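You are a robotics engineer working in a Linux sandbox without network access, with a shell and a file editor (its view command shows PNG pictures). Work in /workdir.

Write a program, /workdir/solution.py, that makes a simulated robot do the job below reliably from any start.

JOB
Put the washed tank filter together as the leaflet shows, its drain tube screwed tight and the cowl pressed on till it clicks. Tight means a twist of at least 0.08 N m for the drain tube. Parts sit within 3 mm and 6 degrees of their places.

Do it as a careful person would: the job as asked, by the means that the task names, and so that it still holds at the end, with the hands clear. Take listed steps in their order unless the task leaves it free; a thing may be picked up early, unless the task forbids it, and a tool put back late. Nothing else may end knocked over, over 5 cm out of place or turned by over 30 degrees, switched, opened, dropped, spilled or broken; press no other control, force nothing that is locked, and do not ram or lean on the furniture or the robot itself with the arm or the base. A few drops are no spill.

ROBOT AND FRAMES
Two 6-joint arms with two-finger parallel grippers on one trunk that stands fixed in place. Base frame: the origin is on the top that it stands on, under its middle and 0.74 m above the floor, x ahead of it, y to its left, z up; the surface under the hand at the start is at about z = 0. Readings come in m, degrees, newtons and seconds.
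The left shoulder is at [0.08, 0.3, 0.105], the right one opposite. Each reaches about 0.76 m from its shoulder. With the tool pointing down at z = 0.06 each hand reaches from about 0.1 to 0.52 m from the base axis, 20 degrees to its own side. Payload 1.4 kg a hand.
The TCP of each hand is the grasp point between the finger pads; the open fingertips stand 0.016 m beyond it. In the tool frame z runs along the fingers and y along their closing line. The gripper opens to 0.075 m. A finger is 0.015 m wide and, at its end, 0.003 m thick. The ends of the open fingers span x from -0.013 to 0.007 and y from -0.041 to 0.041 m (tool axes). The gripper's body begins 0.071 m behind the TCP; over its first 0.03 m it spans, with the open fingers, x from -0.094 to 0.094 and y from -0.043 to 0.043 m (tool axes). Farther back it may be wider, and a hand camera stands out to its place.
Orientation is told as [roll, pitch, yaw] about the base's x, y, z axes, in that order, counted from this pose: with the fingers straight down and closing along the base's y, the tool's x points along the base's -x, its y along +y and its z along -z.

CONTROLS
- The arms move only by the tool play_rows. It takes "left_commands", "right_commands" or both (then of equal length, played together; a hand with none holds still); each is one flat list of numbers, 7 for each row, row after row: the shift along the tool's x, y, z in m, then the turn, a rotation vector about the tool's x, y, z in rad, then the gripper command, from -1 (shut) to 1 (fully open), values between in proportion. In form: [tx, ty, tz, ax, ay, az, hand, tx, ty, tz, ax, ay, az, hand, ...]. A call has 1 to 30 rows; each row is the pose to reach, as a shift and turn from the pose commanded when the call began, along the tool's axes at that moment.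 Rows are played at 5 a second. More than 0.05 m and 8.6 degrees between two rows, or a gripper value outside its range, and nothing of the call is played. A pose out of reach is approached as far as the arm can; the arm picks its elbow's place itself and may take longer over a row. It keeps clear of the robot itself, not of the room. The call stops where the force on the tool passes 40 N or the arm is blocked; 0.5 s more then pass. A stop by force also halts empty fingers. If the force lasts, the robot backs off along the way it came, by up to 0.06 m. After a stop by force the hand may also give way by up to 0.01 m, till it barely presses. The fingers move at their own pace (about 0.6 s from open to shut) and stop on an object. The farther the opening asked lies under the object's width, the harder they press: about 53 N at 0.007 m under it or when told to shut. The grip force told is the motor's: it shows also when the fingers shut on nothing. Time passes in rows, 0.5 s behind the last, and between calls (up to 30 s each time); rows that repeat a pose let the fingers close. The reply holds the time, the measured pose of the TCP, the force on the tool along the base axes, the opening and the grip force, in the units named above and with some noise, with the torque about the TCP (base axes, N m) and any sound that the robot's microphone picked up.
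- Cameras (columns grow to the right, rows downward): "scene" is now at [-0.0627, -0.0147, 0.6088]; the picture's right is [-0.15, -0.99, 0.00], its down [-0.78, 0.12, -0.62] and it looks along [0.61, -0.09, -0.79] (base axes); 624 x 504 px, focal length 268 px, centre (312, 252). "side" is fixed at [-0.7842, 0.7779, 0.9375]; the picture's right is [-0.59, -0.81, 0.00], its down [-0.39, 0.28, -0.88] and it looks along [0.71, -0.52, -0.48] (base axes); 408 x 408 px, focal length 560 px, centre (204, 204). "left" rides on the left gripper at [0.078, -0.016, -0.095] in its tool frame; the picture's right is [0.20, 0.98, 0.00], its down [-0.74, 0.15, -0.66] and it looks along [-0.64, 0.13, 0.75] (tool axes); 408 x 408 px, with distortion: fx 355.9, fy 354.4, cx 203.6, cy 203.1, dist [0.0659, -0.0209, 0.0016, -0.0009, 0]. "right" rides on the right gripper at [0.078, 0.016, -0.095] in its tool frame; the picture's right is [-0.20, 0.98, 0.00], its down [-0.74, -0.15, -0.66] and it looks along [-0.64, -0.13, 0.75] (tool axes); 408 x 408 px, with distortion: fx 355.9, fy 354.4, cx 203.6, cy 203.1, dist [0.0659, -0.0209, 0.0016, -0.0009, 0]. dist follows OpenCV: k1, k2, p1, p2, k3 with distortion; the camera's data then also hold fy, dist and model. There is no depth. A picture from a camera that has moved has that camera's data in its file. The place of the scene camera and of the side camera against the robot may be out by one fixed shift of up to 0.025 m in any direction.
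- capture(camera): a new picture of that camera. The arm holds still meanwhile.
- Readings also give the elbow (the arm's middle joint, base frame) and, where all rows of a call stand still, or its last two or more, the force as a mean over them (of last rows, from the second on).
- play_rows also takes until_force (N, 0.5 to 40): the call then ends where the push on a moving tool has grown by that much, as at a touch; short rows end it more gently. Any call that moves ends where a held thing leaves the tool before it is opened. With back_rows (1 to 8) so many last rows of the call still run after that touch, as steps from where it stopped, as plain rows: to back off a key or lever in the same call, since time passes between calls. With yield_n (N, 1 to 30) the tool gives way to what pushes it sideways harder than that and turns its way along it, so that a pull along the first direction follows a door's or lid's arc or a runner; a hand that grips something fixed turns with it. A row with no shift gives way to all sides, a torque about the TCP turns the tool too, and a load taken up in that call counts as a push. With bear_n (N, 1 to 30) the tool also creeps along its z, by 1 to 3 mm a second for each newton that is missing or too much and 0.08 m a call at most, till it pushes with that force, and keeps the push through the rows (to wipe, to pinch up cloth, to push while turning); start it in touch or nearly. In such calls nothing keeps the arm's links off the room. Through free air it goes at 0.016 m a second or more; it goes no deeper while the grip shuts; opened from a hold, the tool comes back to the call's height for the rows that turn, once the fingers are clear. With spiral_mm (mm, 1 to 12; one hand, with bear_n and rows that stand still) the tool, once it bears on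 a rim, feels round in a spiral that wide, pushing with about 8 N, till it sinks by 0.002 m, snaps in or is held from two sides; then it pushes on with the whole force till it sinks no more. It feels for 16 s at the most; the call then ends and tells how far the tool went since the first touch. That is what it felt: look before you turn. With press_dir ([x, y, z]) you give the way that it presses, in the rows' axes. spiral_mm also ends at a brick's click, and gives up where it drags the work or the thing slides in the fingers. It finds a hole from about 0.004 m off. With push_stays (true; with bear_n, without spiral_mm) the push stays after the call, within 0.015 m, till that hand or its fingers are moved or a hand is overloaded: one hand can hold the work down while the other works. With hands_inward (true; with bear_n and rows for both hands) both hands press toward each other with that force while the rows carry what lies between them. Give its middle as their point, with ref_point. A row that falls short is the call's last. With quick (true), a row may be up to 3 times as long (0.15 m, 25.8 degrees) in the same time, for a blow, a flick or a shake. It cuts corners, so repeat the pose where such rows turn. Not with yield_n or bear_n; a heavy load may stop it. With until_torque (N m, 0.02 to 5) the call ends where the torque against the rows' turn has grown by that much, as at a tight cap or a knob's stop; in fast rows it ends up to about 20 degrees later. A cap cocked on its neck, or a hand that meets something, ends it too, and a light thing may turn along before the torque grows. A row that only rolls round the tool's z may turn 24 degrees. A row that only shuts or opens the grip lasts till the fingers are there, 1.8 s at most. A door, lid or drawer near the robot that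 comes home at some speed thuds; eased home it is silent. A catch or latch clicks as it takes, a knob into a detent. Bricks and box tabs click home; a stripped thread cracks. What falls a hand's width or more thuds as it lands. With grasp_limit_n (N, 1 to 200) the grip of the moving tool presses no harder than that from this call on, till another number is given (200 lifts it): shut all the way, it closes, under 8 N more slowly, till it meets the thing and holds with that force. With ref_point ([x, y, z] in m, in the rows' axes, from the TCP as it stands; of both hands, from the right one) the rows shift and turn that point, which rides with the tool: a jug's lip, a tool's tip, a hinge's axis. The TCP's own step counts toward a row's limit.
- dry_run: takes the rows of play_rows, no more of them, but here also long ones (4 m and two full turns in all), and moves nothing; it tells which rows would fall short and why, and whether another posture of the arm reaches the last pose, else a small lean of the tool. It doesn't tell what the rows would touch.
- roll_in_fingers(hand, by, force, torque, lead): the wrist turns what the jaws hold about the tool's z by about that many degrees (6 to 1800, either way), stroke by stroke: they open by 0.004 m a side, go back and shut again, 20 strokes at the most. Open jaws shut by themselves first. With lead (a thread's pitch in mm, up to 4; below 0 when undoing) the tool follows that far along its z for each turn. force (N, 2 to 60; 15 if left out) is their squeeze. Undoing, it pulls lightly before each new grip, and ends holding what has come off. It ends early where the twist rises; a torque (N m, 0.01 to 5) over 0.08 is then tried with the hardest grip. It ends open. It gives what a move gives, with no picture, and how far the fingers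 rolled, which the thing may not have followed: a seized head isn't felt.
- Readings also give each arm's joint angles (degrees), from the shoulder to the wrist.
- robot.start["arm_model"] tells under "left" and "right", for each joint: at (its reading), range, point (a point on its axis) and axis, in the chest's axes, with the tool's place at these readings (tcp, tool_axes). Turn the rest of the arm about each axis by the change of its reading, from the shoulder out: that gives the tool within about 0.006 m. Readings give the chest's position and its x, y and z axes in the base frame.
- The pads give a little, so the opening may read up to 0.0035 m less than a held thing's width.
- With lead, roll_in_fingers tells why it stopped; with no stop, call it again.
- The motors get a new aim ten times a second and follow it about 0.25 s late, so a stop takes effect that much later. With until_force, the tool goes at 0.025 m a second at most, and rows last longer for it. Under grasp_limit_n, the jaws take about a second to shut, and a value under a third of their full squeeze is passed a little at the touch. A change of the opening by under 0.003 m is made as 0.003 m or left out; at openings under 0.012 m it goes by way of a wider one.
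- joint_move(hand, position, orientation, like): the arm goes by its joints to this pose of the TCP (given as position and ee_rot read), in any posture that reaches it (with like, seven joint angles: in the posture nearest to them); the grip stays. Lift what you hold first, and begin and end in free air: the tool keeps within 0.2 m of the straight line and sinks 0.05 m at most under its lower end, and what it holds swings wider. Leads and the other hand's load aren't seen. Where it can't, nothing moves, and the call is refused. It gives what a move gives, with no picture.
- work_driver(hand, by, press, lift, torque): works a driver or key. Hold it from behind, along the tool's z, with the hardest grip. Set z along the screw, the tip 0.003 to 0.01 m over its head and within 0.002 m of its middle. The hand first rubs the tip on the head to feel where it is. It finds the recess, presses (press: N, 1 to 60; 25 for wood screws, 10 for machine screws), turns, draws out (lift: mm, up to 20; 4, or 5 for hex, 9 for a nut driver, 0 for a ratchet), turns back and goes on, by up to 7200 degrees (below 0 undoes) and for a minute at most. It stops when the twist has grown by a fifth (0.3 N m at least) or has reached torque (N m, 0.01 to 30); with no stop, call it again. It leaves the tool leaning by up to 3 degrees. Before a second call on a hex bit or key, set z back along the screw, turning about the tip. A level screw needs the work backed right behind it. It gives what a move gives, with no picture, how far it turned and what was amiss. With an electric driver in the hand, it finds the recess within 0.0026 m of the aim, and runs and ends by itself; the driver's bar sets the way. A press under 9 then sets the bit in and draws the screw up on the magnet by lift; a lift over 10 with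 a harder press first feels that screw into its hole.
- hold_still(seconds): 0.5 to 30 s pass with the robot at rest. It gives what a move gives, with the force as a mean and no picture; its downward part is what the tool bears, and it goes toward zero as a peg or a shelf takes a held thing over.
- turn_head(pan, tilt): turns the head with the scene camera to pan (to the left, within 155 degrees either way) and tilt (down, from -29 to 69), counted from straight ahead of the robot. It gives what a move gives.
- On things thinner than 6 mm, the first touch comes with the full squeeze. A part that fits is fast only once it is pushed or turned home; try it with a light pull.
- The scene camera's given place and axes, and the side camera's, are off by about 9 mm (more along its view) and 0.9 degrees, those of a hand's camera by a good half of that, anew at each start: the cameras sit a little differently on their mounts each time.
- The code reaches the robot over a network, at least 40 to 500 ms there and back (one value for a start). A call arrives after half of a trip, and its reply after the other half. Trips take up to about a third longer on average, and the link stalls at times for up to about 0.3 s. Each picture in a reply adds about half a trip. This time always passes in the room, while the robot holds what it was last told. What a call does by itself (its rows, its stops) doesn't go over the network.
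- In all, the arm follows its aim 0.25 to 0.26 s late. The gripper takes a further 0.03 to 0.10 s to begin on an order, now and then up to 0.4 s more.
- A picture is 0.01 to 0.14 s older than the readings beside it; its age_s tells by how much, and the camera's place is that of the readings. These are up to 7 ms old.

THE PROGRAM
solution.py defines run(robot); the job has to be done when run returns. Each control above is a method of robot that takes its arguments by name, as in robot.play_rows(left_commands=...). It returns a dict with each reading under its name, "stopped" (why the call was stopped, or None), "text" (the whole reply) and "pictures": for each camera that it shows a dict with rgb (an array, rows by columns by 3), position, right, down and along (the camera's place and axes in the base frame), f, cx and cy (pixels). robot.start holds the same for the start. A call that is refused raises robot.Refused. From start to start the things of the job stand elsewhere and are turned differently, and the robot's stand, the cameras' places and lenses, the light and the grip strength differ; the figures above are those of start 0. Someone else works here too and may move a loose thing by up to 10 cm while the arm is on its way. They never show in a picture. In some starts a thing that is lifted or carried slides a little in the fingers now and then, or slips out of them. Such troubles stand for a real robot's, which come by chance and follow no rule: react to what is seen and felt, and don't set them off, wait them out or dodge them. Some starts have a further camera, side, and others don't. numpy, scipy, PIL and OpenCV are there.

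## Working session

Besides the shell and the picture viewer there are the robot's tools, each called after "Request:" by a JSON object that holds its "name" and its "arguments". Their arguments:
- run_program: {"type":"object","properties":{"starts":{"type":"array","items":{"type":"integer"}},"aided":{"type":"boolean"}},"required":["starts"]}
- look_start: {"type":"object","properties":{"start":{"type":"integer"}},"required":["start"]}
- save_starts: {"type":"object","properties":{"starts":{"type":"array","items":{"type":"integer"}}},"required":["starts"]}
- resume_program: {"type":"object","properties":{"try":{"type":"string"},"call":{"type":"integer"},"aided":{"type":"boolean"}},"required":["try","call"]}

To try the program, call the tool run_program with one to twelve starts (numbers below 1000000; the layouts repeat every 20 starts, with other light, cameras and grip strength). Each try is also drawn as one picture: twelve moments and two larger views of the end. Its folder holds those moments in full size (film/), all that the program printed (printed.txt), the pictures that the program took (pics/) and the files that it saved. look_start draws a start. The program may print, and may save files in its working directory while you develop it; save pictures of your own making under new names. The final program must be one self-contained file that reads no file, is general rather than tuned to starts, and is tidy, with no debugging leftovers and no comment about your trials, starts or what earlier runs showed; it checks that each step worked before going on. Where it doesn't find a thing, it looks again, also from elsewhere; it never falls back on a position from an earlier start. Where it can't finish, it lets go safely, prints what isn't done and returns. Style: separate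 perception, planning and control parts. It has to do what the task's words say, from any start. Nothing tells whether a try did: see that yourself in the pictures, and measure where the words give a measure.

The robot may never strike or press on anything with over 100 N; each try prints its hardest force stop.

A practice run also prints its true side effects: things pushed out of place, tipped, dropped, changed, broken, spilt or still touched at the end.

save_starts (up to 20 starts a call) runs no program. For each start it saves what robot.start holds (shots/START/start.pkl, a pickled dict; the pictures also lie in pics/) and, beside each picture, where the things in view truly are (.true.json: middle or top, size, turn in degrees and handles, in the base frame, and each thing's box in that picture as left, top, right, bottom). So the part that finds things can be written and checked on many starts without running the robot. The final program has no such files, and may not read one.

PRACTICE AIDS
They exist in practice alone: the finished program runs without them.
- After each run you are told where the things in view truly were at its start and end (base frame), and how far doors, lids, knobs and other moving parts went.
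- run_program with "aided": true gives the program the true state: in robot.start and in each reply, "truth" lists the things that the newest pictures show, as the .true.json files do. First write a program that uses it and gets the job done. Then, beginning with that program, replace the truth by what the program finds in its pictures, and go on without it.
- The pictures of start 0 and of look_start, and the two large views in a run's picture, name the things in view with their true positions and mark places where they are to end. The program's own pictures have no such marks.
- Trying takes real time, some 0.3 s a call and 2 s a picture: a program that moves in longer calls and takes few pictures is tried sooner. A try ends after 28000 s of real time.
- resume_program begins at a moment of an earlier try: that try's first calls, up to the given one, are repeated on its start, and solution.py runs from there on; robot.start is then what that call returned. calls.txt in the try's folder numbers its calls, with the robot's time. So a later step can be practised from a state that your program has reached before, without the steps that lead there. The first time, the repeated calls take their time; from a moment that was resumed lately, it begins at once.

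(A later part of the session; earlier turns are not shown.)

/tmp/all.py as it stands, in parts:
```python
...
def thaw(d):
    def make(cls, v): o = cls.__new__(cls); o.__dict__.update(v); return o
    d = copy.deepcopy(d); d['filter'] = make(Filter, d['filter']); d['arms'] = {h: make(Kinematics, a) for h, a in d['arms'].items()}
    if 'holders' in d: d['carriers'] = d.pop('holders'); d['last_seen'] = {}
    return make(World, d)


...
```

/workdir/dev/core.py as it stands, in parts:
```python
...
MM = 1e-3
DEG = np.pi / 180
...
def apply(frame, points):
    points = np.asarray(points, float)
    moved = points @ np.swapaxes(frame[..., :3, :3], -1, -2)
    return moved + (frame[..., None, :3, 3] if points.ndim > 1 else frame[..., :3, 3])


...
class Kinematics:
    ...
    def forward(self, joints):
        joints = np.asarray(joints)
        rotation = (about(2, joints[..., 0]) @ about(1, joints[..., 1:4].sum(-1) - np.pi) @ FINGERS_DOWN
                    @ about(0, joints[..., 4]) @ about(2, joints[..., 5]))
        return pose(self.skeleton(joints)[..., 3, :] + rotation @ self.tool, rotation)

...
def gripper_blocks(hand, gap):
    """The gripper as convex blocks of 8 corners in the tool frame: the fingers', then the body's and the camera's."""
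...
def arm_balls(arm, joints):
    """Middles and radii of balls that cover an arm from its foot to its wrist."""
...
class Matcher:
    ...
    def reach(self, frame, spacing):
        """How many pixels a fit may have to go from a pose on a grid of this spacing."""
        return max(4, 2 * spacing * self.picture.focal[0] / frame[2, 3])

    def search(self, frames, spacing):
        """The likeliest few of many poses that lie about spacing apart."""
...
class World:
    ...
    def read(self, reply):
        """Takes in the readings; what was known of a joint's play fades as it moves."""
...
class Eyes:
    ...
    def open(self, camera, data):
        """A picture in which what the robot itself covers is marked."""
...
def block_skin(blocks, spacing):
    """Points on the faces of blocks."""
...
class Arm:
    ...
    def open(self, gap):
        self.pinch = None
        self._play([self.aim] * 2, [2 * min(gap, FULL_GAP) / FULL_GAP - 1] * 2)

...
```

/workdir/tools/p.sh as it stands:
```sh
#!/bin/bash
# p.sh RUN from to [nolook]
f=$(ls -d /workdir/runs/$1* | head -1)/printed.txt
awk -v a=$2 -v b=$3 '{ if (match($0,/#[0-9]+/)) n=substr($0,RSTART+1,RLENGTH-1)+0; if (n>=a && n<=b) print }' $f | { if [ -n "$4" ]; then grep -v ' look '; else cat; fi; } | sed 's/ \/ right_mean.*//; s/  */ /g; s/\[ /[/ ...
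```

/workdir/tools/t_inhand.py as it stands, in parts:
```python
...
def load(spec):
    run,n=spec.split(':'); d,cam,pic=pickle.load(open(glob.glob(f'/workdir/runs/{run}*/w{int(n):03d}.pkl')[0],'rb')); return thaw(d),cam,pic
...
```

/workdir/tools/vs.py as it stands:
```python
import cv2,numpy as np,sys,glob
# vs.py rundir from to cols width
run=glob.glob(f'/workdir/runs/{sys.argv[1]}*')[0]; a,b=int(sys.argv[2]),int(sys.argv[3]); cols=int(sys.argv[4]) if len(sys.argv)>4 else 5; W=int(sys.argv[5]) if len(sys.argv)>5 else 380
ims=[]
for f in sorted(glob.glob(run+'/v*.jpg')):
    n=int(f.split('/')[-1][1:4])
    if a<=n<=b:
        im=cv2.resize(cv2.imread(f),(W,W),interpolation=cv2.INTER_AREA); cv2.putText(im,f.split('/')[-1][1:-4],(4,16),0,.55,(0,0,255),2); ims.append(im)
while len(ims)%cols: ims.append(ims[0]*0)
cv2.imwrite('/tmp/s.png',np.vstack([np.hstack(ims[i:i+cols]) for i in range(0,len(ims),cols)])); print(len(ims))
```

```bash
cd /workdir && W=170 tools/p.sh 023_start1 537 815 | grep -v "mesh on\|tube on" | cut -c1-165 | awk 'NR<400' | grep -v "settle(0)" | head -175
```

```text
 #537 left move(1) at [180.97 178.58 76.63] miss [0.4 -0.21 -0.2 -0.29 -0.32 -0.16] F [-0.3, 0.1, 0.2] Tz -0.02 gap 39.4 0.1
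== #537 fit mesh (757s)
 #538 look scene corr None: basket q0.84 n121 s0 | board q0.87 n121 s0 | mesh q0.55 n99 s0 | tube q0.68 n91 s0 | cowl q0.79 n48 s0 | sump q0.45 n28 s0
GRASP mesh upright left cost 0.8 tilt 12 h 32 q [-66. 32. 78. 58. -1. -4.] home 1.0s
 #539 left open(1) at [180.97 178.39 76.83] F [0.7, 0.0, -0.6] Tz 0.0 gap 74.5 0.0
 #540 left travel(1) at [227.49 -72.1 109.99] miss [-0.22 0.12 0.28 0.1 -0.15 0.04] F [-4.1, 8.7, -3.8] Tz 0.03 gap 74.5 0.1
 #541 look left corr [-1.47 -1.75 4.3]: mesh q0.59 n224 s5 | board q0.93 n42 s2 | basket q0.88 n28 s1
 #542 left move(1) at [232.18 -79.3 70.08] miss [0.45 0.64 0.44 -0.07 0.02 0.04] F [0.6, -1.3, 1.0] Tz -0.03 gap 74.5 0.0
 #543 look left corr [0.01 0.25 0.15]: mesh q0.54 n298 s0 | board q0.96 n49 s2
 #544 left move(1) at [232.15 -82.58 55.48] miss [-0.88 -0.09 -0.46 0.17 0.17 0.1] F [-1.1, 0.9, -0.8] Tz 0.0 gap 74.5 0.2
 #548 left settle(4) at [233.26 -82.3 55.74] miss [0.22 0.2 -0.2 0.12 0.26 0.11] F [-3.7, 8.4, -3.2] Tz 0.05 gap 74.5 0.0
 #549 look left corr [-0.38 -0.9 -0.04]: mesh q0.58 n278 s3 | board q0.94 n44 s0 | tube q0.63 n17 s2
 #550 left grasp(1) at [231.92 -84.29 56.21] F [-2.1, 5.3, 0.8] Tz -0.02 gap 58.0 16.4
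 #551 look left corr [0.9 0.45 0.04]: mesh q0.53 n214 s3 | board q0.96 n44 s11 | tube q0.60 n15 s0
 #552 left move(1) at [234.32 -83.34 88.4] miss [1.49 0.5 -2.86 0.38 0.31 0.2] F [-2.8, 6.7, -3.6] Tz -0.03 gap 58.0 16.1
 #553 look left corr [-0.44 -0.31 -0.28]: mesh q0.63 n212 s2 | board q0.95 n47 s2
== #553 put mesh (778s)
 #554 left travel(1) at [177.82 178.9 99.74] miss [0.48 -1.07 0.12 -0.26 -0.3 -0.02] F [-0.2, -0.2, -0.3] Tz -0.1 gap 57.6 16.2
 #555 look scene corr None: basket q0.84 n121 s0 | board q0.90 n129 s0 | sump q0.50 n127 s0 | tube q0.70 n91 s0 | cowl q0.80 n48 s0
 #556 look left corr [-0.69 0.15 -1.09]: sump q0.55 n206 s1 | mesh q0.65 n213 s2 | board q0.80 n57 s2 | tube q0.75 n28 s0
== #556 enter mesh (786s)
 #557 left move(1) at [178.06 181.08 81.97] miss [-0.76 1.59 -1.33 0.26 0.37 0.15] F [0.9, -2.9, 1.4] Tz 0.06 gap 57.6 16.6
 #558 look left corr [-0.39 -0. -0.43]: sump q0.61 n257 s1 | mesh q0.68 n213 s0 | board q0.69 n41 s1
 #562 left settle(4) at [179. 179.88 80.61] miss [0.17 0.38 -0.19 0.01 0.25 -0.12] F [0.9, -3.4, 2.3] Tz 0.09 gap 57.6 16.1
 #563 look left corr [-0.34 0.09 -0.04]: sump q0.61 n263 s1 | mesh q0.67 n213 s0 | board q0.76 n41 s0
 #566 left settle(3) at [178.4 179.27 80.5] miss [-0.46 -0.23 -0.29 0.15 0.13 -0.3] F [-2.4, 3.7, -5.0] Tz -0.03 gap 57.5 15.5
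 #567 left move(1) at [180.15 178.65 72.13] miss [1.28 -0.86 1.34 -0.31 0.08 0.26] F [0.3, -1.5, 1.0] Tz 0.08 gap 57.5 15.9
 #568 look left corr [-0.14 0.6 -0.07]: sump q0.61 n283 s1 | mesh q0.73 n183 s6 | board q0.83 n31 s0
 #569 left move(1) at [179.73 178.83 72.04] miss [-0.82 -0. 1.53 0.06 0.07 -0.25] F [2.4, 0.0, 2.8] Tz -0.07 gap 57.5 16.4
 pressed: tip [3.22 -1.3 53.44] F [-0.13, -0.53, 10.95] [0.2, -2.4, 11.5] T [0.08, -0.05, 0.16] lag [-0.18 1.2 2.2 0.33 -0.17 0.11]
 pressed: tip [4.22 -1.25 53.79] F None [-2.4, 1.8, -1.7] T [0.1, -0.02, 0.04] lag [-0.21 0.21 -0.06 0.18 -0.03 -0.23]
 #571 left press(2) at [181.4 179.16 70.19] miss [0.85 0.33 -0.32 -0.21 -0.05 0.24] F [-2.4, 1.8, -1.7] Tz 0.04 gap 57.1 16.0
 #572 look left corr [-0.12 -0.18 0.12]: sump q0.61 n284 s0 | mesh!(0.37) q0.68 n207 s4 | board q0.79 n31 s1
 pressed: tip [3.2 -0.68 33.42] F [1.92, -0.54, 12.04] [1.3, -2.0, 11.2] T [-0.15, -0.09, -0.09] lag [0.03 1.71 2.56 1.55 -0.34 -0.37]
 pressed: tip [4.04 -1.35 33.75] F None [3.2, -3.7, 1.2] T [-0.04, -0.05, 0.04] lag [-0.15 0.05 0.05 0.16 -0.13 -0.06]
 #574 left press(2) at [182.25 178.51 50.37] miss [-0.83 1.13 -10.61 0.45 0.6 -0.32] F [3.2, -3.7, 1.2] Tz 0.04 gap 57.0 15.8
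 #575 look left corr [-0.33 -0.09 -0.23]: sump q0.59 n286 s0 | mesh q0.28 n147 s3
 #576 left open(1) at [181.83 178.23 50.14] F [0.1, -0.2, -0.3] Tz -0.03 gap 75.0 0.1
 #577 left move(1) at [174.57 182.09 105.12] miss [0.42 0.29 0.63 -0.17 -0.26 0.06] F [-1.4, 1.6, -3.0] Tz 0.02 gap 75.0 0.1
 #578 look left corr [0.61 0.05 0.07]: sump q0.60 n239 s2 | mesh q0.35 n233 s10 | board q0.73 n27 s0 | tube q0.76 n29 s0
== #578 fit basket (838s)
 #579 look scene corr None: basket q0.83 n121 s0 | board q0.90 n129 s0 | sump q0.51 n119 s0 | tube q0.71 n91 s0 | cowl q0.79 n48 s0 | mesh q0.56 n34 s1
GRASP basket upright left cost 1.0 tilt 12 h 44 q [-79. 26. 84. 57. 1. 1.] home 0.5s
 #580 left open(1) at [175.09 182.06 105.3] F [-0.2, 0.5, -0.8] Tz 0.01 gap 75.0 0.1
 #582 left travel(2) at [130.32 -79.69 122.37] miss [-0.78 -1.25 0.92 -0.15 -0.09 0.] F [0.4, -3.8, 1.1] Tz 0.02 gap 75.0 0.1
 #583 look left corr [-9.61 -5.41 -0.54]: basket!(0.01) q0.88 n259 s22
Setback: the basket is not where it was
== #583 recover (845s)
 #584 left open(1) at [120.56 -85.15 121.63] F [-0.3, -0.1, -0.3] Tz 0.01 gap 75.0 0.0
 #585 left move(1) at [119.95 -69.06 173.94] miss [0.27 3.34 -1.19 0.68 0. -0.22] F [-0.2, 2.0, -1.7] Tz -0.05 gap 75.0 0.1
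 #587 left travel(2) at [254.85 342.07 190.69] miss [-0.68 0.49 0.69 0.18 0.07 0.09] F [-0.3, -0.1, 0.6] Tz -0.04 gap 75.0 0.1
 #588 look scene corr None: basket q0.86 n121 s17 | board q0.90 n129 s0 | sump q0.56 n166 s0 | tube q0.70 n91 s0 | mesh q0.55 n88 s4 | cowl q0.61 n48 s0
 #589 left travel(1) at [170.23 192.26 125.84] miss [-0.4 -0.17 -0.45 0.03 0.33 0.14] F [0.7, 1.0, -1.0] Tz -0.07 gap 75.0 0.1
 #590 look left corr [0.6 -0.38 -0.26]: sump q0.60 n268 s1 | board q0.86 n106 s0 | mesh q0.39 n196 s7
== #590 locate basket (856s)
 #591 left travel(1) at [254.95 342.14 189.83] miss [-0.58 0.56 -0.17 0.12 -0.22 0.31] F [0.0, -0.8, 0.6] Tz 0.06 gap 75.0 0.0
 #592 right travel(1) at [139.91 -98.08 153.2] miss [-1.24 1. 1.09 0.27 -0.13 0.] F [0.9, 3.3, 1.7] Tz -0.02 gap 75.0 0.1
 #593 look right corr [-2.38 -2.85 -1.83]: basket q0.84 n222 s1 | board q0.88 n174 s10 | tube q0.63 n111 s2 | sump q0.56 n73 s0 | mesh q0.49 n38 s1 | cowl q0.69 n30 
 #594 right travel(1) at [147.92 89.47 137.26] miss [0.17 -0.45 -0.3 -0.08 -0.1 0.16] F [1.2, 2.2, 3.7] Tz 0.02 gap 75.0 0.0
 #595 look right corr [-4.31 -1.58 -2.01]: sump q0.52 n206 s2 | mesh q0.23 n145 s1 | board q0.93 n15 s0 | tube q0.33 n36 s2
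 #596 right travel(1) at [129.74 -123.36 142.04] miss [-0.64 2.18 -0.06 0.21 0.1 -0.04] F [0.7, 0.8, 1.1] Tz 0.04 gap 75.0 0.1
 #597 look right corr [0.67 0.46 0.66]: basket q0.85 n219 s1 | board q0.90 n170 s1 | tube q0.66 n102 s2 | sump q0.64 n63 s0 | mesh q0.44 n37 s1 | cowl q0.47 n16 s0
 #597 find basket up,ly,in,st in right span 0.04 -> q0.85 [158.04 -78.19 8.06] axis [-0.19 -0.52] (0.7s)
 #598 right travel(1) at [169.52 -132. 141.08] miss [-1.19 -0.45 -0.94 -0.2 0.03 -0.04] F [1.8, 3.5, 3.5] Tz 0.05 gap 75.0 0.0
 #599 look right corr [1.54 0.17 0.61]: basket q0.87 n218 s4 | board q0.96 n127 s2 | tube q0.64 n132 s2 | sump q0.61 n90 s1 | mesh!(0.28) q0.44 n62 s3 | cowl q0.49 n
== #599 fit basket (871s)
 #600 look scene corr None: basket q0.80 n100 s0 | board q0.85 n104 s0 | sump q0.49 n152 s0 | tube q0.70 n91 s0 | mesh!(0.36) q0.57 n88 s3 | cowl q0.65 n48 s0
GRASP basket upright right cost 3.1 tilt 32 h 44 q [63. -28. 142. 34. -7. -11.] home 0.4s
 #601 right open(1) at [172.11 -132.24 141.8] F [-0.4, 0.0, -0.1] Tz -0.02 gap 75.0 0.0
 #602 right travel(1) at [148.35 -116.92 113.] miss [-0.18 -0.86 0.85 -0.05 -0.02 0.62] F [-0.9, 0.0, 1.2] Tz 0.06 gap 75.0 0.0
 #603 look right corr [-0.02 0.32 0.72]: basket q0.75 n266 s3 | board q0.89 n156 s9 | sump q0.64 n108 s2 | tube q0.54 n100 s1 | mesh!(0.41) q0.57 n89 s3
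 #604 right move(1) at [155.28 -94.34 75.71] miss [0.35 -0.26 -1.85 -0.27 -0.02 -0.49] F [0.7, -1.0, -0.2] Tz -0.04 gap 75.0 0.1
 #605 look right corr [1.09 -1.2 -0.38]: basket q0.69 n323 s7 | board q0.83 n153 s3 | tube!(0.41) q0.58 n75 s1 | sump q0.58 n78 s0 | mesh q0.48 n74 s1
 #606 right move(1) at [156.19 -87.44 65.06] miss [-0.61 -0.77 -0.63 -0.1 0.35 -0.01] F [-0.5, -0.9, -0.4] Tz 0.01 gap 75.0 0.1
 #608 right settle(2) at [156.95 -86.41 66.01] miss [0.15 0.26 0.32 0.17 -0.22 -0.22] F [1.1, 2.1, 1.3] Tz -0.03 gap 75.0 0.0
 #609 look right corr [-0.09 -0.48 -0.32]: basket q0.69 n346 s0 | board q0.87 n112 s3 | mesh!(0.57) q0.69 n80 s5 | sump q0.61 n76 s0 | tube q0.51 n65 s0
 #610 right grasp(1) at [156.54 -86.78 65.6] F [3.6, 3.2, 2.3] Tz 0.09 gap 57.3 15.7
 #611 look right corr [0.19 0.03 0.1]: basket q0.70 n302 s1 | board q0.84 n116 s2 | sump q0.68 n79 s2 | mesh q0.67 n51 s0 | tube q0.64 n41 s0
 basket on sump [-21.3 -256.04 7.56] axis [0. -0.49] in hand [22.61 0.21 54.28] axis [-0.53 -0. -0.85]
 #612 right move(1) at [157.09 -87.06 98.9] miss [0.35 -0.31 -1.79 0.06 -0.12 0.05] F [0.7, -4.1, -2.6] Tz 0.01 gap 57.3 16.1
 #613 look right corr [-0.35 -0.34 0.01]: basket q0.72 n301 s0 | board q0.95 n77 s1 | mesh q0.48 n50 s0 | sump q0.60 n46 s0 | tube q0.43 n21 s1
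 basket on sump [-21.03 -256.13 40.54] axis [-0.04 -0.62] in hand [22.23 0.14 54.8] axis [-0.53 -0. -0.85]
== #613 put basket (890s)
 #614 right travel(1) at [181.21 172.42 162.75] miss [0.5 -0.69 1.13 -0.1 0.25 -0.2] F [1.2, 7.3, 2.9] Tz 0.0 gap 57.1 16.3
 #615 look scene corr None: board q0.92 n82 s0 | sump q0.53 n141 s0 | tube!(0.59) q0.73 n80 s1 | mesh q0.56 n60 s0 | cowl q0.78 n48 s0
 #616 look right corr [-1.6 -0.87 -7.65]: basket q0.74 n300 s0 | mesh q0.49 n98 s9 | sump q0.22 n16 s0
 basket on sump [0.67 1.21 96.34] axis [0.88 1.35] in hand [22.16 0.14 54.89] axis [-0.53 -0.01 -0.85]
== #616 enter basket (898s)
 #617 right move(1) at [179.69 174.31 148.25] miss [-0.37 2.96 3.47 0.9 -0.36 0.24] F [-1.6, -5.6, -2.6] Tz -0.01 gap 57.1 16.3
 #618 look right corr [0.99 -1.57 -2.76]: basket q0.71 n300 s0 | mesh q0.43 n103 s10 | sump q0.07 n18 s0
 basket on sump [2.81 4.21 87.06] axis [-0.25 -0.44] in hand [22.11 0.17 54.94] axis [-0.53 -0.01 -0.85]
 #626 right settle(8) at [180.4 171.81 144.9] miss [0.3 0.35 2.6 0.49 -0.1 0.04] F [1.5, 5.6, 4.4] Tz -0.1 gap 57.1 16.4
 #627 look right corr [1.34 -1.1 -2.11]: basket!(0.39) q0.71 n301 s0 | mesh q0.60 n109 s9 | sump q0.12 n24 s0
 basket on sump [3.99 3.01 84.8] axis [-0.63 -1.85] in hand [20.79 0.06 55.17] axis [-0.5 -0. -0.86]
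 #635 right settle(8) at [179.7 172.83 144.74] miss [-0.7 0.77 2.6 0.53 -0.25 0.09] F [3.0, 7.7, 7.2] Tz 0.06 gap 57.1 16.3
 #636 right move(1) at [181.62 179.5 144.65] miss [1.22 7.44 14. 2.93 -0.81 0.27] F [1.3, 1.3, 5.8] Tz 0.01 gap 57.1 16.2
 #637 look right corr [-0.85 -2.87 -5.73]: basket q0.71 n300 s1 | mesh!(0.29) q0.51 n114 s2
 basket on sump [2.64 7.87 80.75] axis [-0.43 -0.97] in hand [21.78 0.13 54.74] axis [-0.51 -0. -0.86]
 #638 right move(1) at [183.53 174.68 143.07] miss [1.84 -1.24 -1.59 -0.35 0.13 -0.28] F [2.2, 8.7, 4.6] Tz -0.07 gap 57.1 16.3
 #639 look right corr [-0.25 -0.43 1.54]: basket q0.75 n300 s4 | mesh q0.54 n105 s5
 basket on sump [4.88 4.37 86.36] axis [0.07 0.15] in hand [21.55 0.11 54.71] axis [-0.51 -0.01 -0.86]
 #647 right settle(8) at [180.14 173.81 144.79] miss [0.34 1.42 2.8 0.63 -0.26 -0.04] F [0.4, 4.7, 5.6] Tz 0.03 gap 57.1 16.2
 #648 look right corr [-1.72 0.04 -1.42]: basket!(0.41) q0.74 n298 s0 | mesh q0.54 n107 s6
 basket on sump [0.95 6.55 85.07] axis [-0.97 -2.68] in hand [19.85 -0.21 55.93] axis [-0.48 0. -0.88]
 #656 right settle(8) at [176.85 173.29 144.28] miss [0.88 -0.3 1.64 0.25 -0.22 -0.16] F [0.8, 2.0, 5.5] Tz 0.05 gap 57.0 15.6
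 #657 right move(1) at [176.28 172.86 143.47] miss [0.3 -0.72 12.33 1.23 -0.58 -0.15] F [-0.7, -1.4, 7.0] Tz 0.02 gap 57.0 16.1
 #658 look right corr [-0.19 -0.48 -1.32]: basket!(0.61) q0.77 n295 s1 | mesh q0.59 n112 s2 | sump q0.14 n31 s4
 basket on sump [-0.5 6.99 83.93] axis [-2.3 -5.81] in hand [16.32 -0.8 57.45] axis [-0.4 0.02 -0.92]
 #659 right move(1) at [176.46 173.69 145.03] miss [-0.43 -1.7 -0.71 -0.44 -0.21 0.12] F [2.8, 6.9, 6.6] Tz 0.07 gap 57.0 16.4
 #660 look right corr [-0.15 -0.42 -0.63]: basket!(0.17) q0.77 n302 s2 | mesh q0.60 n116 s0 | sump q0.29 n60 s2
 basket on sump [-0.56 6.64 85.08] axis [-2.46 -5.81] in hand [11.11 -1.73 59.46] axis [-0.29 0.03 -0.96]
Setback: a pose is out of the arm's reach
== #660 recover (1016s)
 #661 right move(1) at [175.13 168.46 148.33] miss [-1.18 -4.82 -17.96 -3.53 1.23 0.1] F [2.2, 10.1, 4.1] Tz 0.0 gap 57.0 16.1
 #663 right travel(2) at [253.76 -342.71 192.22] miss [-1.77 -1.13 2.22 -0.34 0.38 -0.16] F [-0.5, -0.2, -0.6] Tz 0.0 gap 57.0 16.6
 #664 look scene corr None: board q0.89 n129 s0 | sump q0.54 n152 s0 | tube q0.73 n91 s0 | mesh q0.43 n86 s4 | cowl q0.77 n48 s0
 #665 left travel(1) at [167.9 193.61 127.81] miss [-0.97 -0.09 0.08 -0.01 0.09 -0.41] F [2.3, -0.4, 0.9] Tz -0.07 gap 75.0 0.0
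 #666 look left corr [-0.48 -0.13 0.38]: sump q0.62 n247 s1 | board q0.85 n106 s2 | mesh!(0.31) q0.43 n216 s4 | tube q0.88 n40 s7
 basket on sump [87.72 -527.37 133.61] axis [-7.36 4.] in hand [11.12 -1.72 59.46] axis [-0.29 0.03 -0.96]
== #666 fit basket (1035s)
== #666 put basket (1035s)
 #667 left travel(1) at [255.5 341.77 189.87] miss [-0.03 0.19 -0.13 -0.09 -0.09 -0.14] F [0.9, 0.6, 1.9] Tz -0.01 gap 75.0 0.0
Setback: the basket can't be put in as it is held
== #667 recover (1039s)
 #668 look scene corr None: board q0.89 n129 s0 | sump q0.54 n153 s0 | tube q0.72 n91 s0 | mesh!(0.38) q0.55 n89 s1 | cowl q0.77 n48 s0
 #669 left travel(1) at [171.38 192.85 127.47] miss [-0. 0.62 -0.5 0.16 0.02 -0.12] F [-0.2, 1.0, -2.3] Tz -0.02 gap 75.0 0.0
 #670 look left corr [0.11 0.06 0.21]: sump q0.65 n267 s1 | board q0.86 n104 s2 | mesh!(0.33) q0.47 n218 s3
 basket on sump [87.47 -527.79 133.52] axis [-7.35 4.02] in hand [11.13 -1.72 59.46] axis [-0.29 0.03 -0.96]
== #670 fit basket (1045s)
== #670 put basket (1046s)
 #671 left travel(1) at [255.82 340.75 191.26] miss [0.29 -0.83 1.26 -0.17 -0.26 0.22] F [0.5, -0.9, 0.6] Tz 0.04 gap 75.0 0.1
 #672 right travel(1) at [254.73 -184.5 81.55] miss [0.06 -0.86 -0.61 -0.11 0.03 0.] F [-1.4, 0.2, -1.2] Tz -0.05 gap 56.8 16.8
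 #673 look scene corr None: board q0.90 n129 s0 | sump q0.54 n149 s0 | tube q0.71 n91 s0 | mesh!(0.35) q0.52 n89 s1 | cowl q0.78 n48 s0
 #674 look right corr [-0. 0. 0.]: basket q0.77 n296 s5
 basket on sump [80.04 -359.29 20.13] axis [-0.57 -0.89] in hand [10.72 -1.26 60.68] axis [-0.27 0.02 -0.96]
 #675 right move(1) at [253.6 -183.16 60.79] miss [-1.32 0.2 -0.55 -0.26 0.18 -0.] F [-1.5, -0.7, -1.2] Tz -0.07 gap 56.8 15.9
 pressed: tip [75.53 -360.22 43.01] F [1.99, 1.49, 1.15] [0.7, 0.8, 0.7] T [-0.03, -0.02, -0.02] lag [-0.24 0.19 0.07 0.08 -0.12 -0.25]
 pressed: tip [75.22 -359.72 43.01] F None [1.9, 1.0, 0.9] T [0.01, 0.05, 0.01] lag [-0.14 -0. 0. 0. 0.02 0.05]
 #677 right press(2) at [252.09 -183.16 59.24] miss [-2.84 0.2 -2.1 -0.33 0.48 0.22] F [1.9, 1.0, 0.9] Tz 0.01 gap 56.8 16.5
 #678 look right corr [-0. -0. 0.]: basket q0.77 n298 s0
 basket on sump [76.33 -359.04 -2.52] axis [0.55 0.15] in hand [10.6 -1.1 60.88] axis [-0.27 0.02 -0.96]
 #679 right open(1) at [252.2 -183.48 59.14] F [0.9, -0.6, 0.3] Tz 0.01 gap 73.8 0.0
 #680 right move(1) at [239.8 -191.13 112.51] miss [-0.79 0.87 0.29 0.18 -0.09 0.4] F [2.5, 0.7, 2.3] Tz 0.04 gap 73.8 0.1
 #681 look right corr [0.28 -0.5 0.28]: basket q0.85 n249 s6
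 #682 look scene corr None: board q0.89 n129 s0 | basket q0.75 n56 s7 | sump q0.57 n161 s0 | tube q0.71 n91 s0 | mesh q0.53 n88 s0 | cowl q0.79 n48 s0
GRASP basket upright right cost 3.1 tilt 32 h 44 q [27. -28. 144. 34. -11. -19.] home 0.3s
 #683 right open(1) at [243.43 -190.25 116.05] F [0.2, -1.0, -0.4] Tz 0.04 gap 73.8 0.1
 #684 right travel(1) at [234.82 -203.97 101.59] miss [-1.08 -0.46 -1.01 -0.38 0.23 -0.26] F [-3.2, -0.8, -2.7] Tz -0.02 gap 73.8 0.0
 #685 look right corr [0.07 0.7 2.39]: basket q0.76 n268 s1 | board q0.83 n70 s12 | tube q0.36 n23 s0
 #686 right move(1) at [249.89 -186.42 69.31] miss [-0.16 -0.02 -0.05 -0.06 0.18 0.05] F [1.4, 1.2, -0.6] Tz -0.05 gap 73.8 0.1
 #687 look right corr [0.03 -0.59 -0.37]: basket q0.72 n319 s1 | board q0.95 n50 s2
 #688 right move(1) at [255.03 -181.21 56.38] miss [-0.28 -0.44 -0.82 0.07 0.23 -0.15] F [2.4, 3.9, 3.2] Tz 0.01 gap 73.8 0.1
 #689 look right corr [0.71 0.15 0.58]: basket q0.69 n346 s1 | board q0.96 n48 s1
 #690 right grasp(1) at [256.12 -179.7 57.74] F [-0.2, -0.6, 0.2] Tz 0.01 gap 57.1 15.8
 #691 look right corr [-0.21 -0.17 -0.36]: basket q0.70 n303 s4 | board!(0.75) q0.99 n53 s0
 basket on sump [82.25 -352.19 -0.44] axis [-0.58 -0.27] in hand [22.8 0. 53.84] axis [-0.53 -0. -0.85]
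 #692 right move(1) at [254.75 -180.03 91.52] miss [-1.15 -0.16 -0.86 -0.06 -0.14 0.1] F [-0.7, -1.4, -1.2] Tz 0.03 gap 57.1 16.3
 #693 look right corr [-0.11 0.37 0.23]: basket q0.71 n302 s1 | board q0.98 n51 s0
 basket on sump [80.71 -351.98 34.25] axis [0.04 0.04] in hand [22.92 0.19 53.42] axis [-0.54 -0.01 -0.84]
== #693 put basket (1082s)
 #694 right travel(1) at [180.72 171.19 162.38] miss [-0.71 -1.24 0.77 -0.24 -0.24 0.03] F [-0.9, -5.1, -3.5] Tz 0.02 gap 57.1 16.5
 #695 look scene corr None: board q0.87 n88 s1 | sump q0.54 n138 s0 | tube q0.71 n67 s0 | mesh q0.40 n52 s0 | cowl q0.78 n48 s0
 #696 look right corr [-2.36 -0.88 -5.78]: basket q0.74 n302 s0 | mesh q0.59 n96 s9
 basket on sump [0.39 -1.43 99.02] axis [0.08 1.21] in hand [23.16 0.2 53.11] axis [-0.54 -0.01 -0.84]
== #696 enter basket (1091s)
 #697 right move(1) at [181.84 174.17 146.85] miss [0.41 1.5 2.21 0.45 -0.06 -0.06] F [0.1, -1.8, -1.2] Tz 0.02 gap 57.1 15.6
 #698 look right corr [-0. -0.72 -1.65]: basket q0.71 n302 s0 | mesh q0.57 n105 s2 | sump q0.21 n14 s0
 basket on sump [3.89 3.14 87.87] axis [0.01 -0.18] in hand [23.16 0.22 53.09] axis [-0.54 -0.01 -0.84]
 #706 right settle(8) at [181.3 174.88 145.52] miss [-0.15 2.2 3.37 0.69 -0.11 0.05] F [1.7, 5.0, 4.3] Tz 0.02 gap 57.1 16.2
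 #707 look right corr [0.71 -0.29 -0.69]: basket q0.71 n302 s0 | mesh q0.59 n106 s2
 basket on sump [4.15 4.72 87.58] axis [-0.11 -0.65] in hand [23.14 0.23 53.09] axis [-0.54 -0.01 -0.84]
 #715 right settle(8) at [181.78 174.74 144.66] miss [0.34 2.04 2.49 0.69 -0.2 0.02] F [1.3, 1.0, 1.7] Tz -0.01 gap 57.1 16.7
 #716 right move(1) at [182.02 178.35 144.34] miss [0.59 5.64 13.67 2.72 -0.61 -0.02] F [0.3, 1.9, 6.0] Tz 0.0 gap 57.1 16.0
 #717 look right corr [-0.72 -2.09 -4.15]: basket q0.68 n303 s0 | mesh q0.42 n114 s14
 basket on sump [3.75 7.71 83.26] axis [-0.42 -2.16] in hand [23.08 0.23 53.04] axis [-0.54 -0.01 -0.84]
```

```bash
cd /workdir && sed -i 's#run=glob.glob(f./workdir/runs/{sys.argv\[1\]}\*.)\[0\]#run=sorted(glob.glob(f"/workdir/runs/{sys.argv[1]}*"))[0]#' tools/vs.py && python3 tools/vs.py 023_start1 556 590 4 470
```

```text
12
```

View /tmp/s.png

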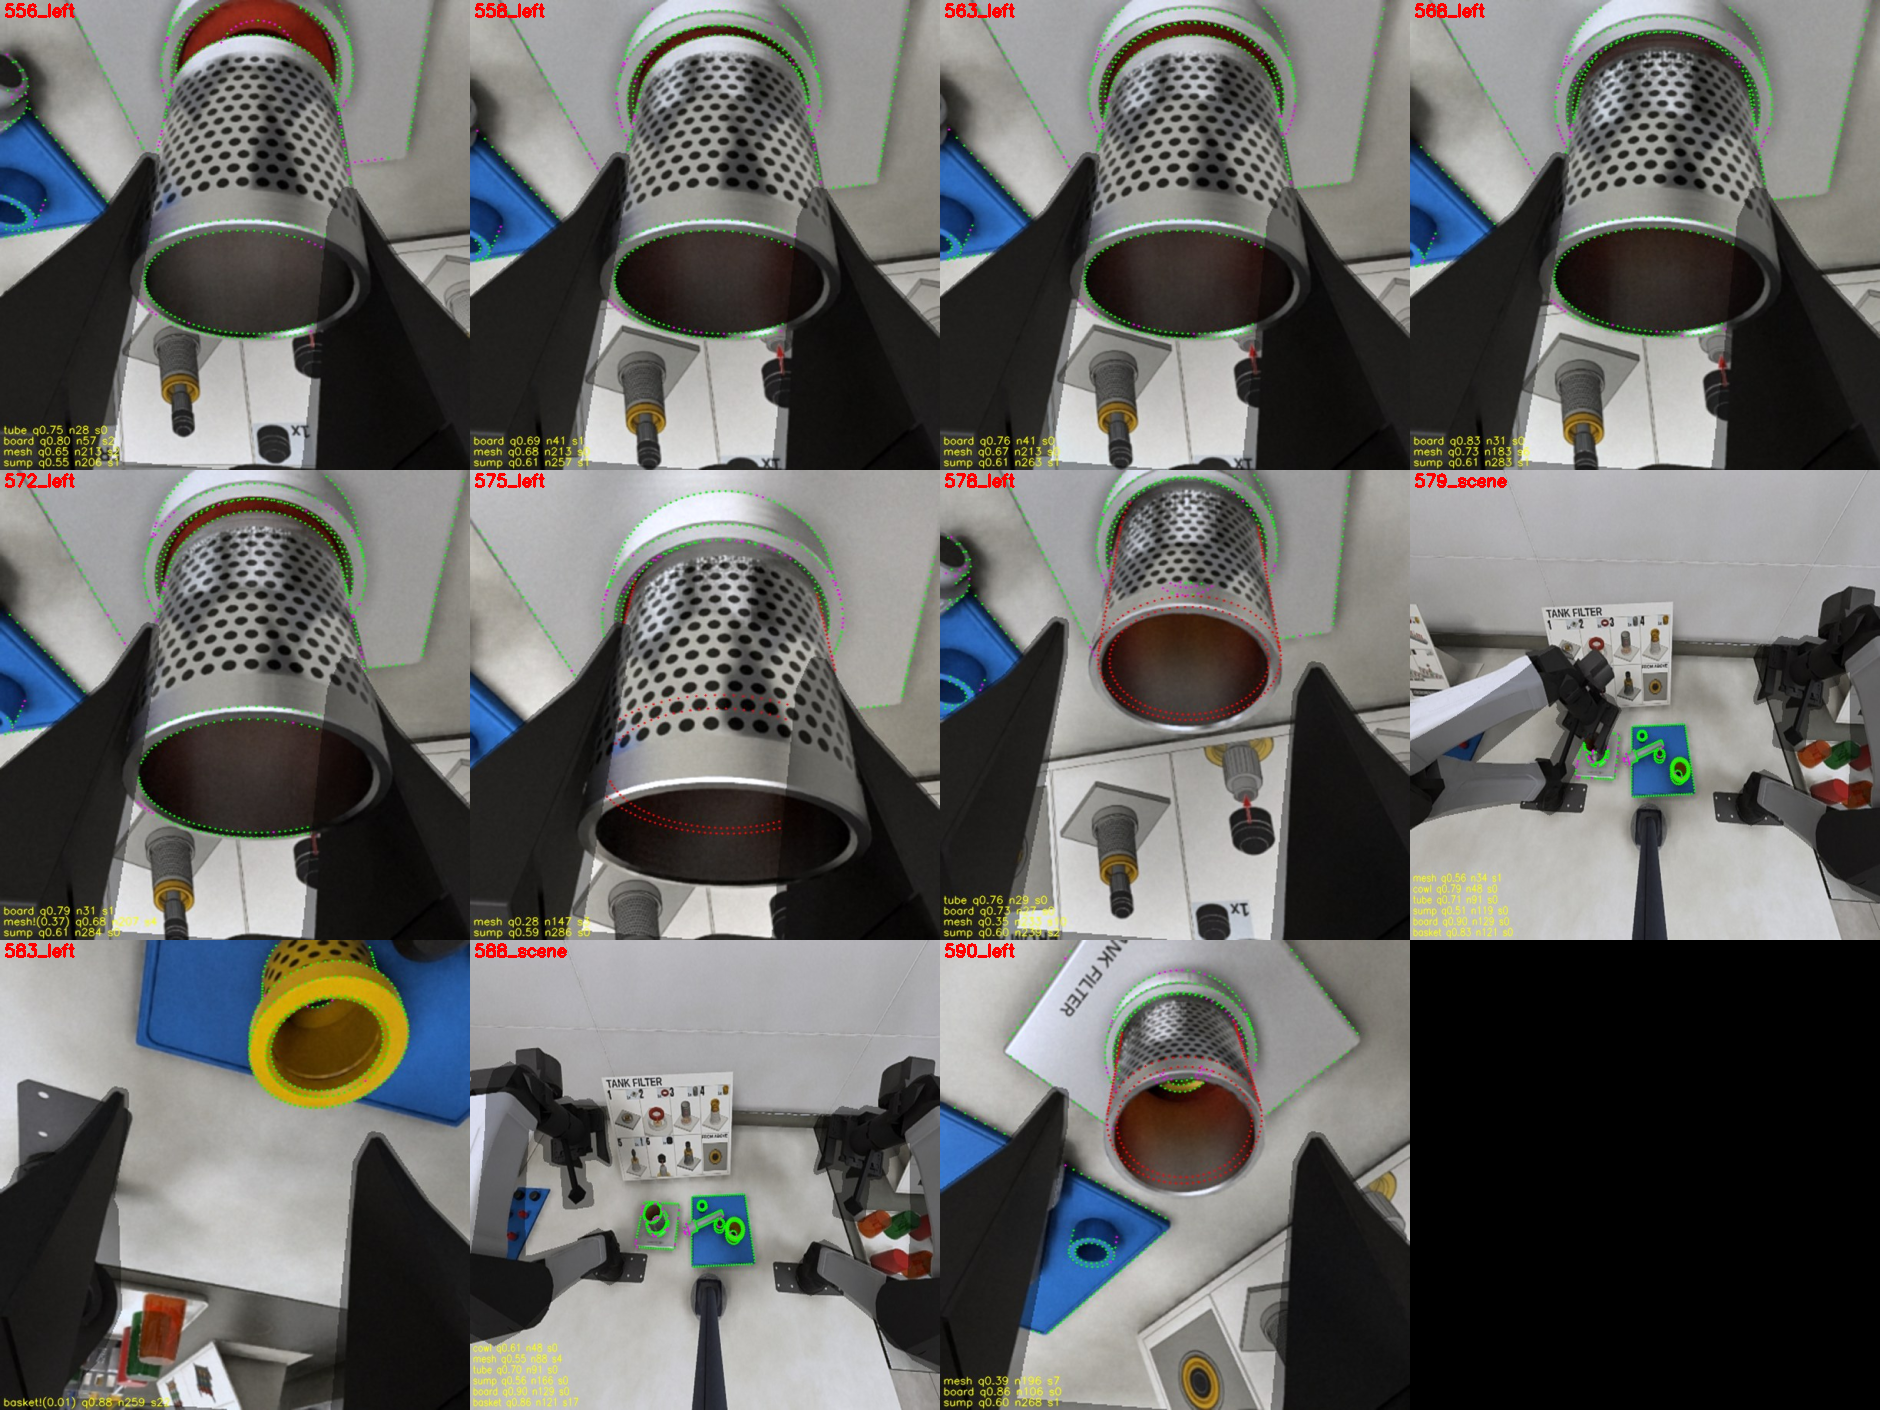

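```bash
cd /workdir && cat > /tmp/t.py <<'E'
exec(open('/workdir/tools/ld.py').read())
import glob
log=pickle.load(open('/workdir/runs/023_start1/log.pkl','rb')); L=log['calls']
w=thaw(pickle.load(open('/workdir/runs/023_start1/ck037.pkl','rb'))[0])
def itself(h,q,gap=.04):
    arm=w.arms[h]; f,b=gripper_blocks(h,gap); out=[]
    own,r=arm_balls(arm,q)
    for blk in list(b)+[f]:
        pts=apply(arm.forward(q),block_skin(blk.reshape(-1,8,3),5*MM)); d=np.linalg.norm(pts[:,None]-own[None,:6],axis=-1)-r[:6]; out.append('%.0f(%d)'%(d.min()*1e3,d.min(0).argmin()))
    return out
for p in log['plays']:
    t=L[p['n']-1][2]['text']; m=re.search(r'out of reach.*',t)
    if m:
        row=int(re.search(r'row (\d+)',m[0])[1]); q=p['aims'][row-1]
        print(p['n'],m[0][40:],(q/DEG).round(1),itself(p['hand'],q))
# nearest reached
rows=[]
for run in ('023_start1','023_start5','022_start0'):
  log=pickle.load(open(f'/workdir/runs/{run}/log.pkl','rb')); L=log['calls']
  for p in log['plays']:
    if 'out of reach' not in L[p['n']-1][2]['text']:
        q=p['aims'][-1]; o=itself(p['hand'],q); rows.append((min(float(x.split('(')[0]) for x in o),run,p['n'],p['hand'],(q/DEG).round(),o))
for r in sorted(rows,key=lambda r:r[0])[:400:16]: print(r)
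print(w.arms['left'].limits/DEG, w.arms['left'].base)
E
python3 /tmp/t.py
```

```text
48 rm can: row 11 (row 11: the arm would meet the robot's body; short by 0.005 m and 0.0 degrees) [-45.4  -6.  137.2  52.9   0.1   1.7] ['79(1)', '100(1)', '21(1)', '-17(1)', '82(1)']
69 rm can: row 8 (row 8: the arm would meet the robot's body; short by 0.004 m and 0.0 degrees) [-47.   -7.  136.1  54.3   0.5   8.3] ['79(1)', '100(1)', '22(1)', '-16(1)', '80(1)']
93 rm can: row 11 (row 11: the arm would meet the robot's body; short by 0.003 m and 0.0 degrees) [-48.7  -6.4 137.5  53.1   1.   14.6] ['72(1)', '93(1)', '15(1)', '-23(1)', '74(1)']
122 rm can: row 10 (row 10: the arm would meet the robot's body; short by 0.004 m and 0.0 degrees) [-45.4  -6.5 136.9  53.3   0.1   1.8] ['80(1)', '100(1)', '21(1)', '-16(1)', '82(1)']
144 rm can: row 8 (row 8: the arm would meet the robot's body; short by 0.004 m and 0.0 degrees) [-47.1  -7.2 136.2  54.3   0.4   8.2] ['78(1)', '99(1)', '21(1)', '-16(1)', '80(1)']
165 rm can: row 11 (row 11: the arm would meet the robot's body; short by 0.004 m and 0.0 degrees) [-48.6  -6.6 137.6  53.2   0.9  14.4] ['71(1)', '92(1)', '15(1)', '-23(1)', '73(1)']
184 rm can: row 11 (row 11: the arm would meet the robot's body; short by 0.005 m and 1.0 degrees) [-45.6  -6.1 137.2  52.9   0.    1.7] ['79(1)', '99(1)', '20(1)', '-17(1)', '82(1)']
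207 rm can: row 8 (row 8: the arm would meet the robot's body; short by 0.005 m and 0.0 degrees) [-47.   -7.1 136.1  54.4   0.4   8. ] ['78(1)', '99(1)', '22(1)', '-16(1)', '80(1)']
230 rm can: row 11 (row 11: the arm would meet the robot's body; short by 0.004 m and 0.0 degrees) [-48.7  -6.6 137.5  53.2   0.8  14.4] ['72(1)', '92(1)', '15(1)', '-23(1)', '73(1)']
255 rm can: row 11 (row 11: the arm would meet the robot's body; short by 0.005 m and 1.0 degrees) [-45.6  -6.  137.2  52.9   0.    1.6] ['79(1)', '99(1)', '20(1)', '-17(1)', '82(1)']
279 rm can: row 9 (row 9: the arm would meet the robot's body; short by 0.005 m and 0.0 degrees) [-47.   -6.8 136.5  53.9   0.3   8.1] ['78(1)', '99(1)', '20(1)', '-17(1)', '79(1)']
301 rm can: row 11 (row 11: the arm would meet the robot's body; short by 0.004 m and 0.0 degrees) [-48.8  -6.5 137.6  53.2   0.8  14.4] ['72(1)', '92(1)', '15(1)', '-23(1)', '73(1)']
323 rm can: row 11 (row 11: the arm would meet the robot's body; short by 0.005 m and 1.0 degrees) [-45.5  -6.1 137.2  52.9  -0.    1.5] ['79(1)', '99(1)', '20(1)', '-17(1)', '82(1)']
348 rm can: row 8 (row 8: the arm would meet the robot's body; short by 0.005 m and 0.0 degrees) [-47.1  -7.1 136.2  54.3   0.2   7.9] ['78(1)', '99(1)', '22(1)', '-16(1)', '80(1)']
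373 rm can: row 11 (row 11: the arm would meet the robot's body; short by 0.003 m and 0.0 degrees) [-48.8  -6.5 137.6  53.2   0.8  14.2] ['72(1)', '92(1)', '15(1)', '-23(1)', '73(1)']
391 rm can: row 10 (row 10: the arm would meet the robot's body; short by 0.003 m and 0.0 degrees) [-45.5  -6.4 136.8  53.4  -0.    1.4] ['80(1)', '100(1)', '21(1)', '-16(1)', '82(1)']
415 rm can: row 9 (row 9: the arm would meet the robot's body; short by 0.005 m and 1.0 degrees) [-47.1  -6.8 136.5  53.9   0.3   8. ] ['78(1)', '99(1)', '20(1)', '-17(1)', '79(1)']
437 rm can: row 11 (row 11: the arm would meet the robot's body; short by 0.004 m and 0.0 degrees) [-48.8  -6.5 137.5  53.2   0.8  14.3] ['72(1)', '92(1)', '15(1)', '-23(1)', '73(1)']
457 rm can: row 11 (row 11: the arm would meet the robot's body; short by 0.005 m and 1.0 degrees) [-45.6  -6.1 137.2  53.   -0.    1.5] ['79(1)', '99(1)', '20(1)', '-17(1)', '82(1)']
483 rm can: row 8 (row 8: the arm would meet the robot's body; short by 0.003 m and 0.0 degrees) [-47.1  -7.2 136.1  54.4   0.3   8. ] ['78(1)', '99(1)', '22(1)', '-16(1)', '80(1)']
505 rm can: row 12 (row 12: the arm would meet the robot's body; short by 0.005 m and 0.0 degrees) [-48.8  -6.1 137.9  52.8   0.9  14.3] ['71(1)', '92(1)', '14(1)', '-24(1)', '73(1)']
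856 rm can: row 5 (row 5: joint 4 at its end (1 is at the shoulder); short by 0.007 m and 3.0 degrees) [-60.  -26.4 109.6  89.9 -20.8 -67.2] ['87(3)', '123(3)', '129(3)', '121(2)', '76(1)']
(-17.0, '023_start1', 525, 'left', array([-44.,  -5., 138.,  52.,  -1.,  -5.]), ['77(1)', '96(1)', '18(1)', '-17(1)', '79(1)'])
(-9.0, '023_start1', 229, 'left', array([-49., -10., 133.,  58.,  -0.,  14.]), ['77(1)', '102(1)', '29(1)', '-9(1)', '78(1)'])
(-6.0, '023_start1', 278, 'left', array([-47.,  -9., 133.,  58.,  -0.,   8.]), ['82(1)', '106(1)', '31(1)', '-6(1)', '83(1)'])
(-4.0, '023_start1', 254, 'left', array([-46.,  -9., 133.,  58.,  -0.,   2.]), ['84(1)', '108(1)', '33(1)', '-4(1)', '86(1)'])
(1.0, '023_start1', 435, 'left', array([-49., -11., 131.,  62.,  -0.,  14.]), ['78(1)', '106(1)', '37(1)', '1(1)', '78(1)'])
(3.0, '023_start1', 604, 'right', array([ 63., -30., 140.,  38.,  -6., -12.]), ['102(1)', '118(1)', '36(1)', '3(1)', '114(1)'])
(4.0, '023_start1', 343, 'left', array([-47., -11., 130.,  62.,  -0.,   8.]), ['83(1)', '110(1)', '40(1)', '4(1)', '83(1)'])
(4.0, '023_start1', 498, 'left', array([-49., -12., 127.,  67.,  -0.,  14.]), ['82(1)', '113(1)', '42(2)', '4(2)', '77(1)'])
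(5.0, '023_start1', 252, 'left', array([-46., -10., 130.,  61.,  -0.,   2.]), ['85(1)', '112(1)', '41(1)', '5(1)', '86(1)'])
(6.0, '023_start1', 117, 'left', array([-45., -11., 130.,  62.,  -0.,   2.]), ['85(1)', '112(1)', '42(1)', '6(1)', '86(1)'])
(7.0, '023_start1', 273, 'left', array([-47., -12., 126.,  67.,  -0.,   8.]), ['87(1)', '117(1)', '45(2)', '7(2)', '82(1)'])
(8.0, '023_start1', 281, 'left', array([-47., -12., 126.,  67.,  -0.,   8.]), ['87(1)', '118(1)', '45(2)', '8(2)', '82(1)'])
(10.0, '023_start1', 178, 'left', array([-45., -12., 126.,  67.,  -0.,   2.]), ['89(1)', '120(1)', '47(2)', '10(2)', '85(1)'])
(11.0, '023_start1', 258, 'left', array([-46., -12., 126.,  67.,  -0.,   2.]), ['91(1)', '122(1)', '49(2)', '11(2)', '87(1)'])
(15.0, '023_start1', 561, 'left', array([-44., -24., 133.,  61.,  -4., -21.]), ['65(1)', '94(1)', '41(1)', '15(1)', '66(1)'])
(20.0, '023_start1', 950, 'left', array([-44., -36., 122.,  70.,   1.,   3.]), ['99(1)', '132(1)', '57(2)', '20(2)', '90(1)'])
(24.0, '023_start1', 97, 'left', array([-49., -13., 113.,  81.,  -0.,  14.]), ['108(2)', '139(3)', '62(3)', '24(3)', '83(1)'])
(28.0, '023_start1', 577, 'left', array([-43., -23., 127.,  69.,  -3., -20.]), ['74(1)', '108(1)', '54(2)', '28(2)', '69(1)'])
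(38.0, '023_start1', 336, 'left', array([-31., -16., 139.,  59.,  -1., -64.]), ['38(1)', '67(1)', '93(1)', '96(1)', '41(1)'])
(40.0, '023_start1', 469, 'left', array([-32., -16., 138.,  60.,  -0., -64.]), ['40(1)', '71(1)', '97(1)', '100(1)', '43(1)'])
(41.0, '023_start1', 332, 'left', array([-32., -17., 136.,  63.,  -0., -65.]), ['41(1)', '75(1)', '101(1)', '102(1)', '45(1)'])
(42.0, '023_start1', 463, 'left', array([-32., -17., 135.,  64.,  -0., -65.]), ['42(1)', '76(1)', '102(1)', '103(1)', '45(1)'])
(43.0, '023_start1', 288, 'left', array([-32., -16., 135.,  63.,  -0., -57.]), ['43(1)', '78(1)', '96(1)', '93(1)', '46(1)'])
(47.0, '023_start1', 62, 'left', array([-31., -18., 131.,  68.,   0., -64.]), ['47(1)', '85(1)', '110(1)', '109(1)', '50(1)'])
(47.0, '023_start1', 461, 'left', array([-32., -18., 131.,  69.,  -0., -65.]), ['47(1)', '85(1)', '110(1)', '109(1)', '50(1)'])
[[-173.  148.]
 [ -88.  118.]
 [   2.  175.]
 [ -88.   88.]
 [ -88.   88.]
 [-118.  118.]] [0.06 0.3  0.1 ]
```

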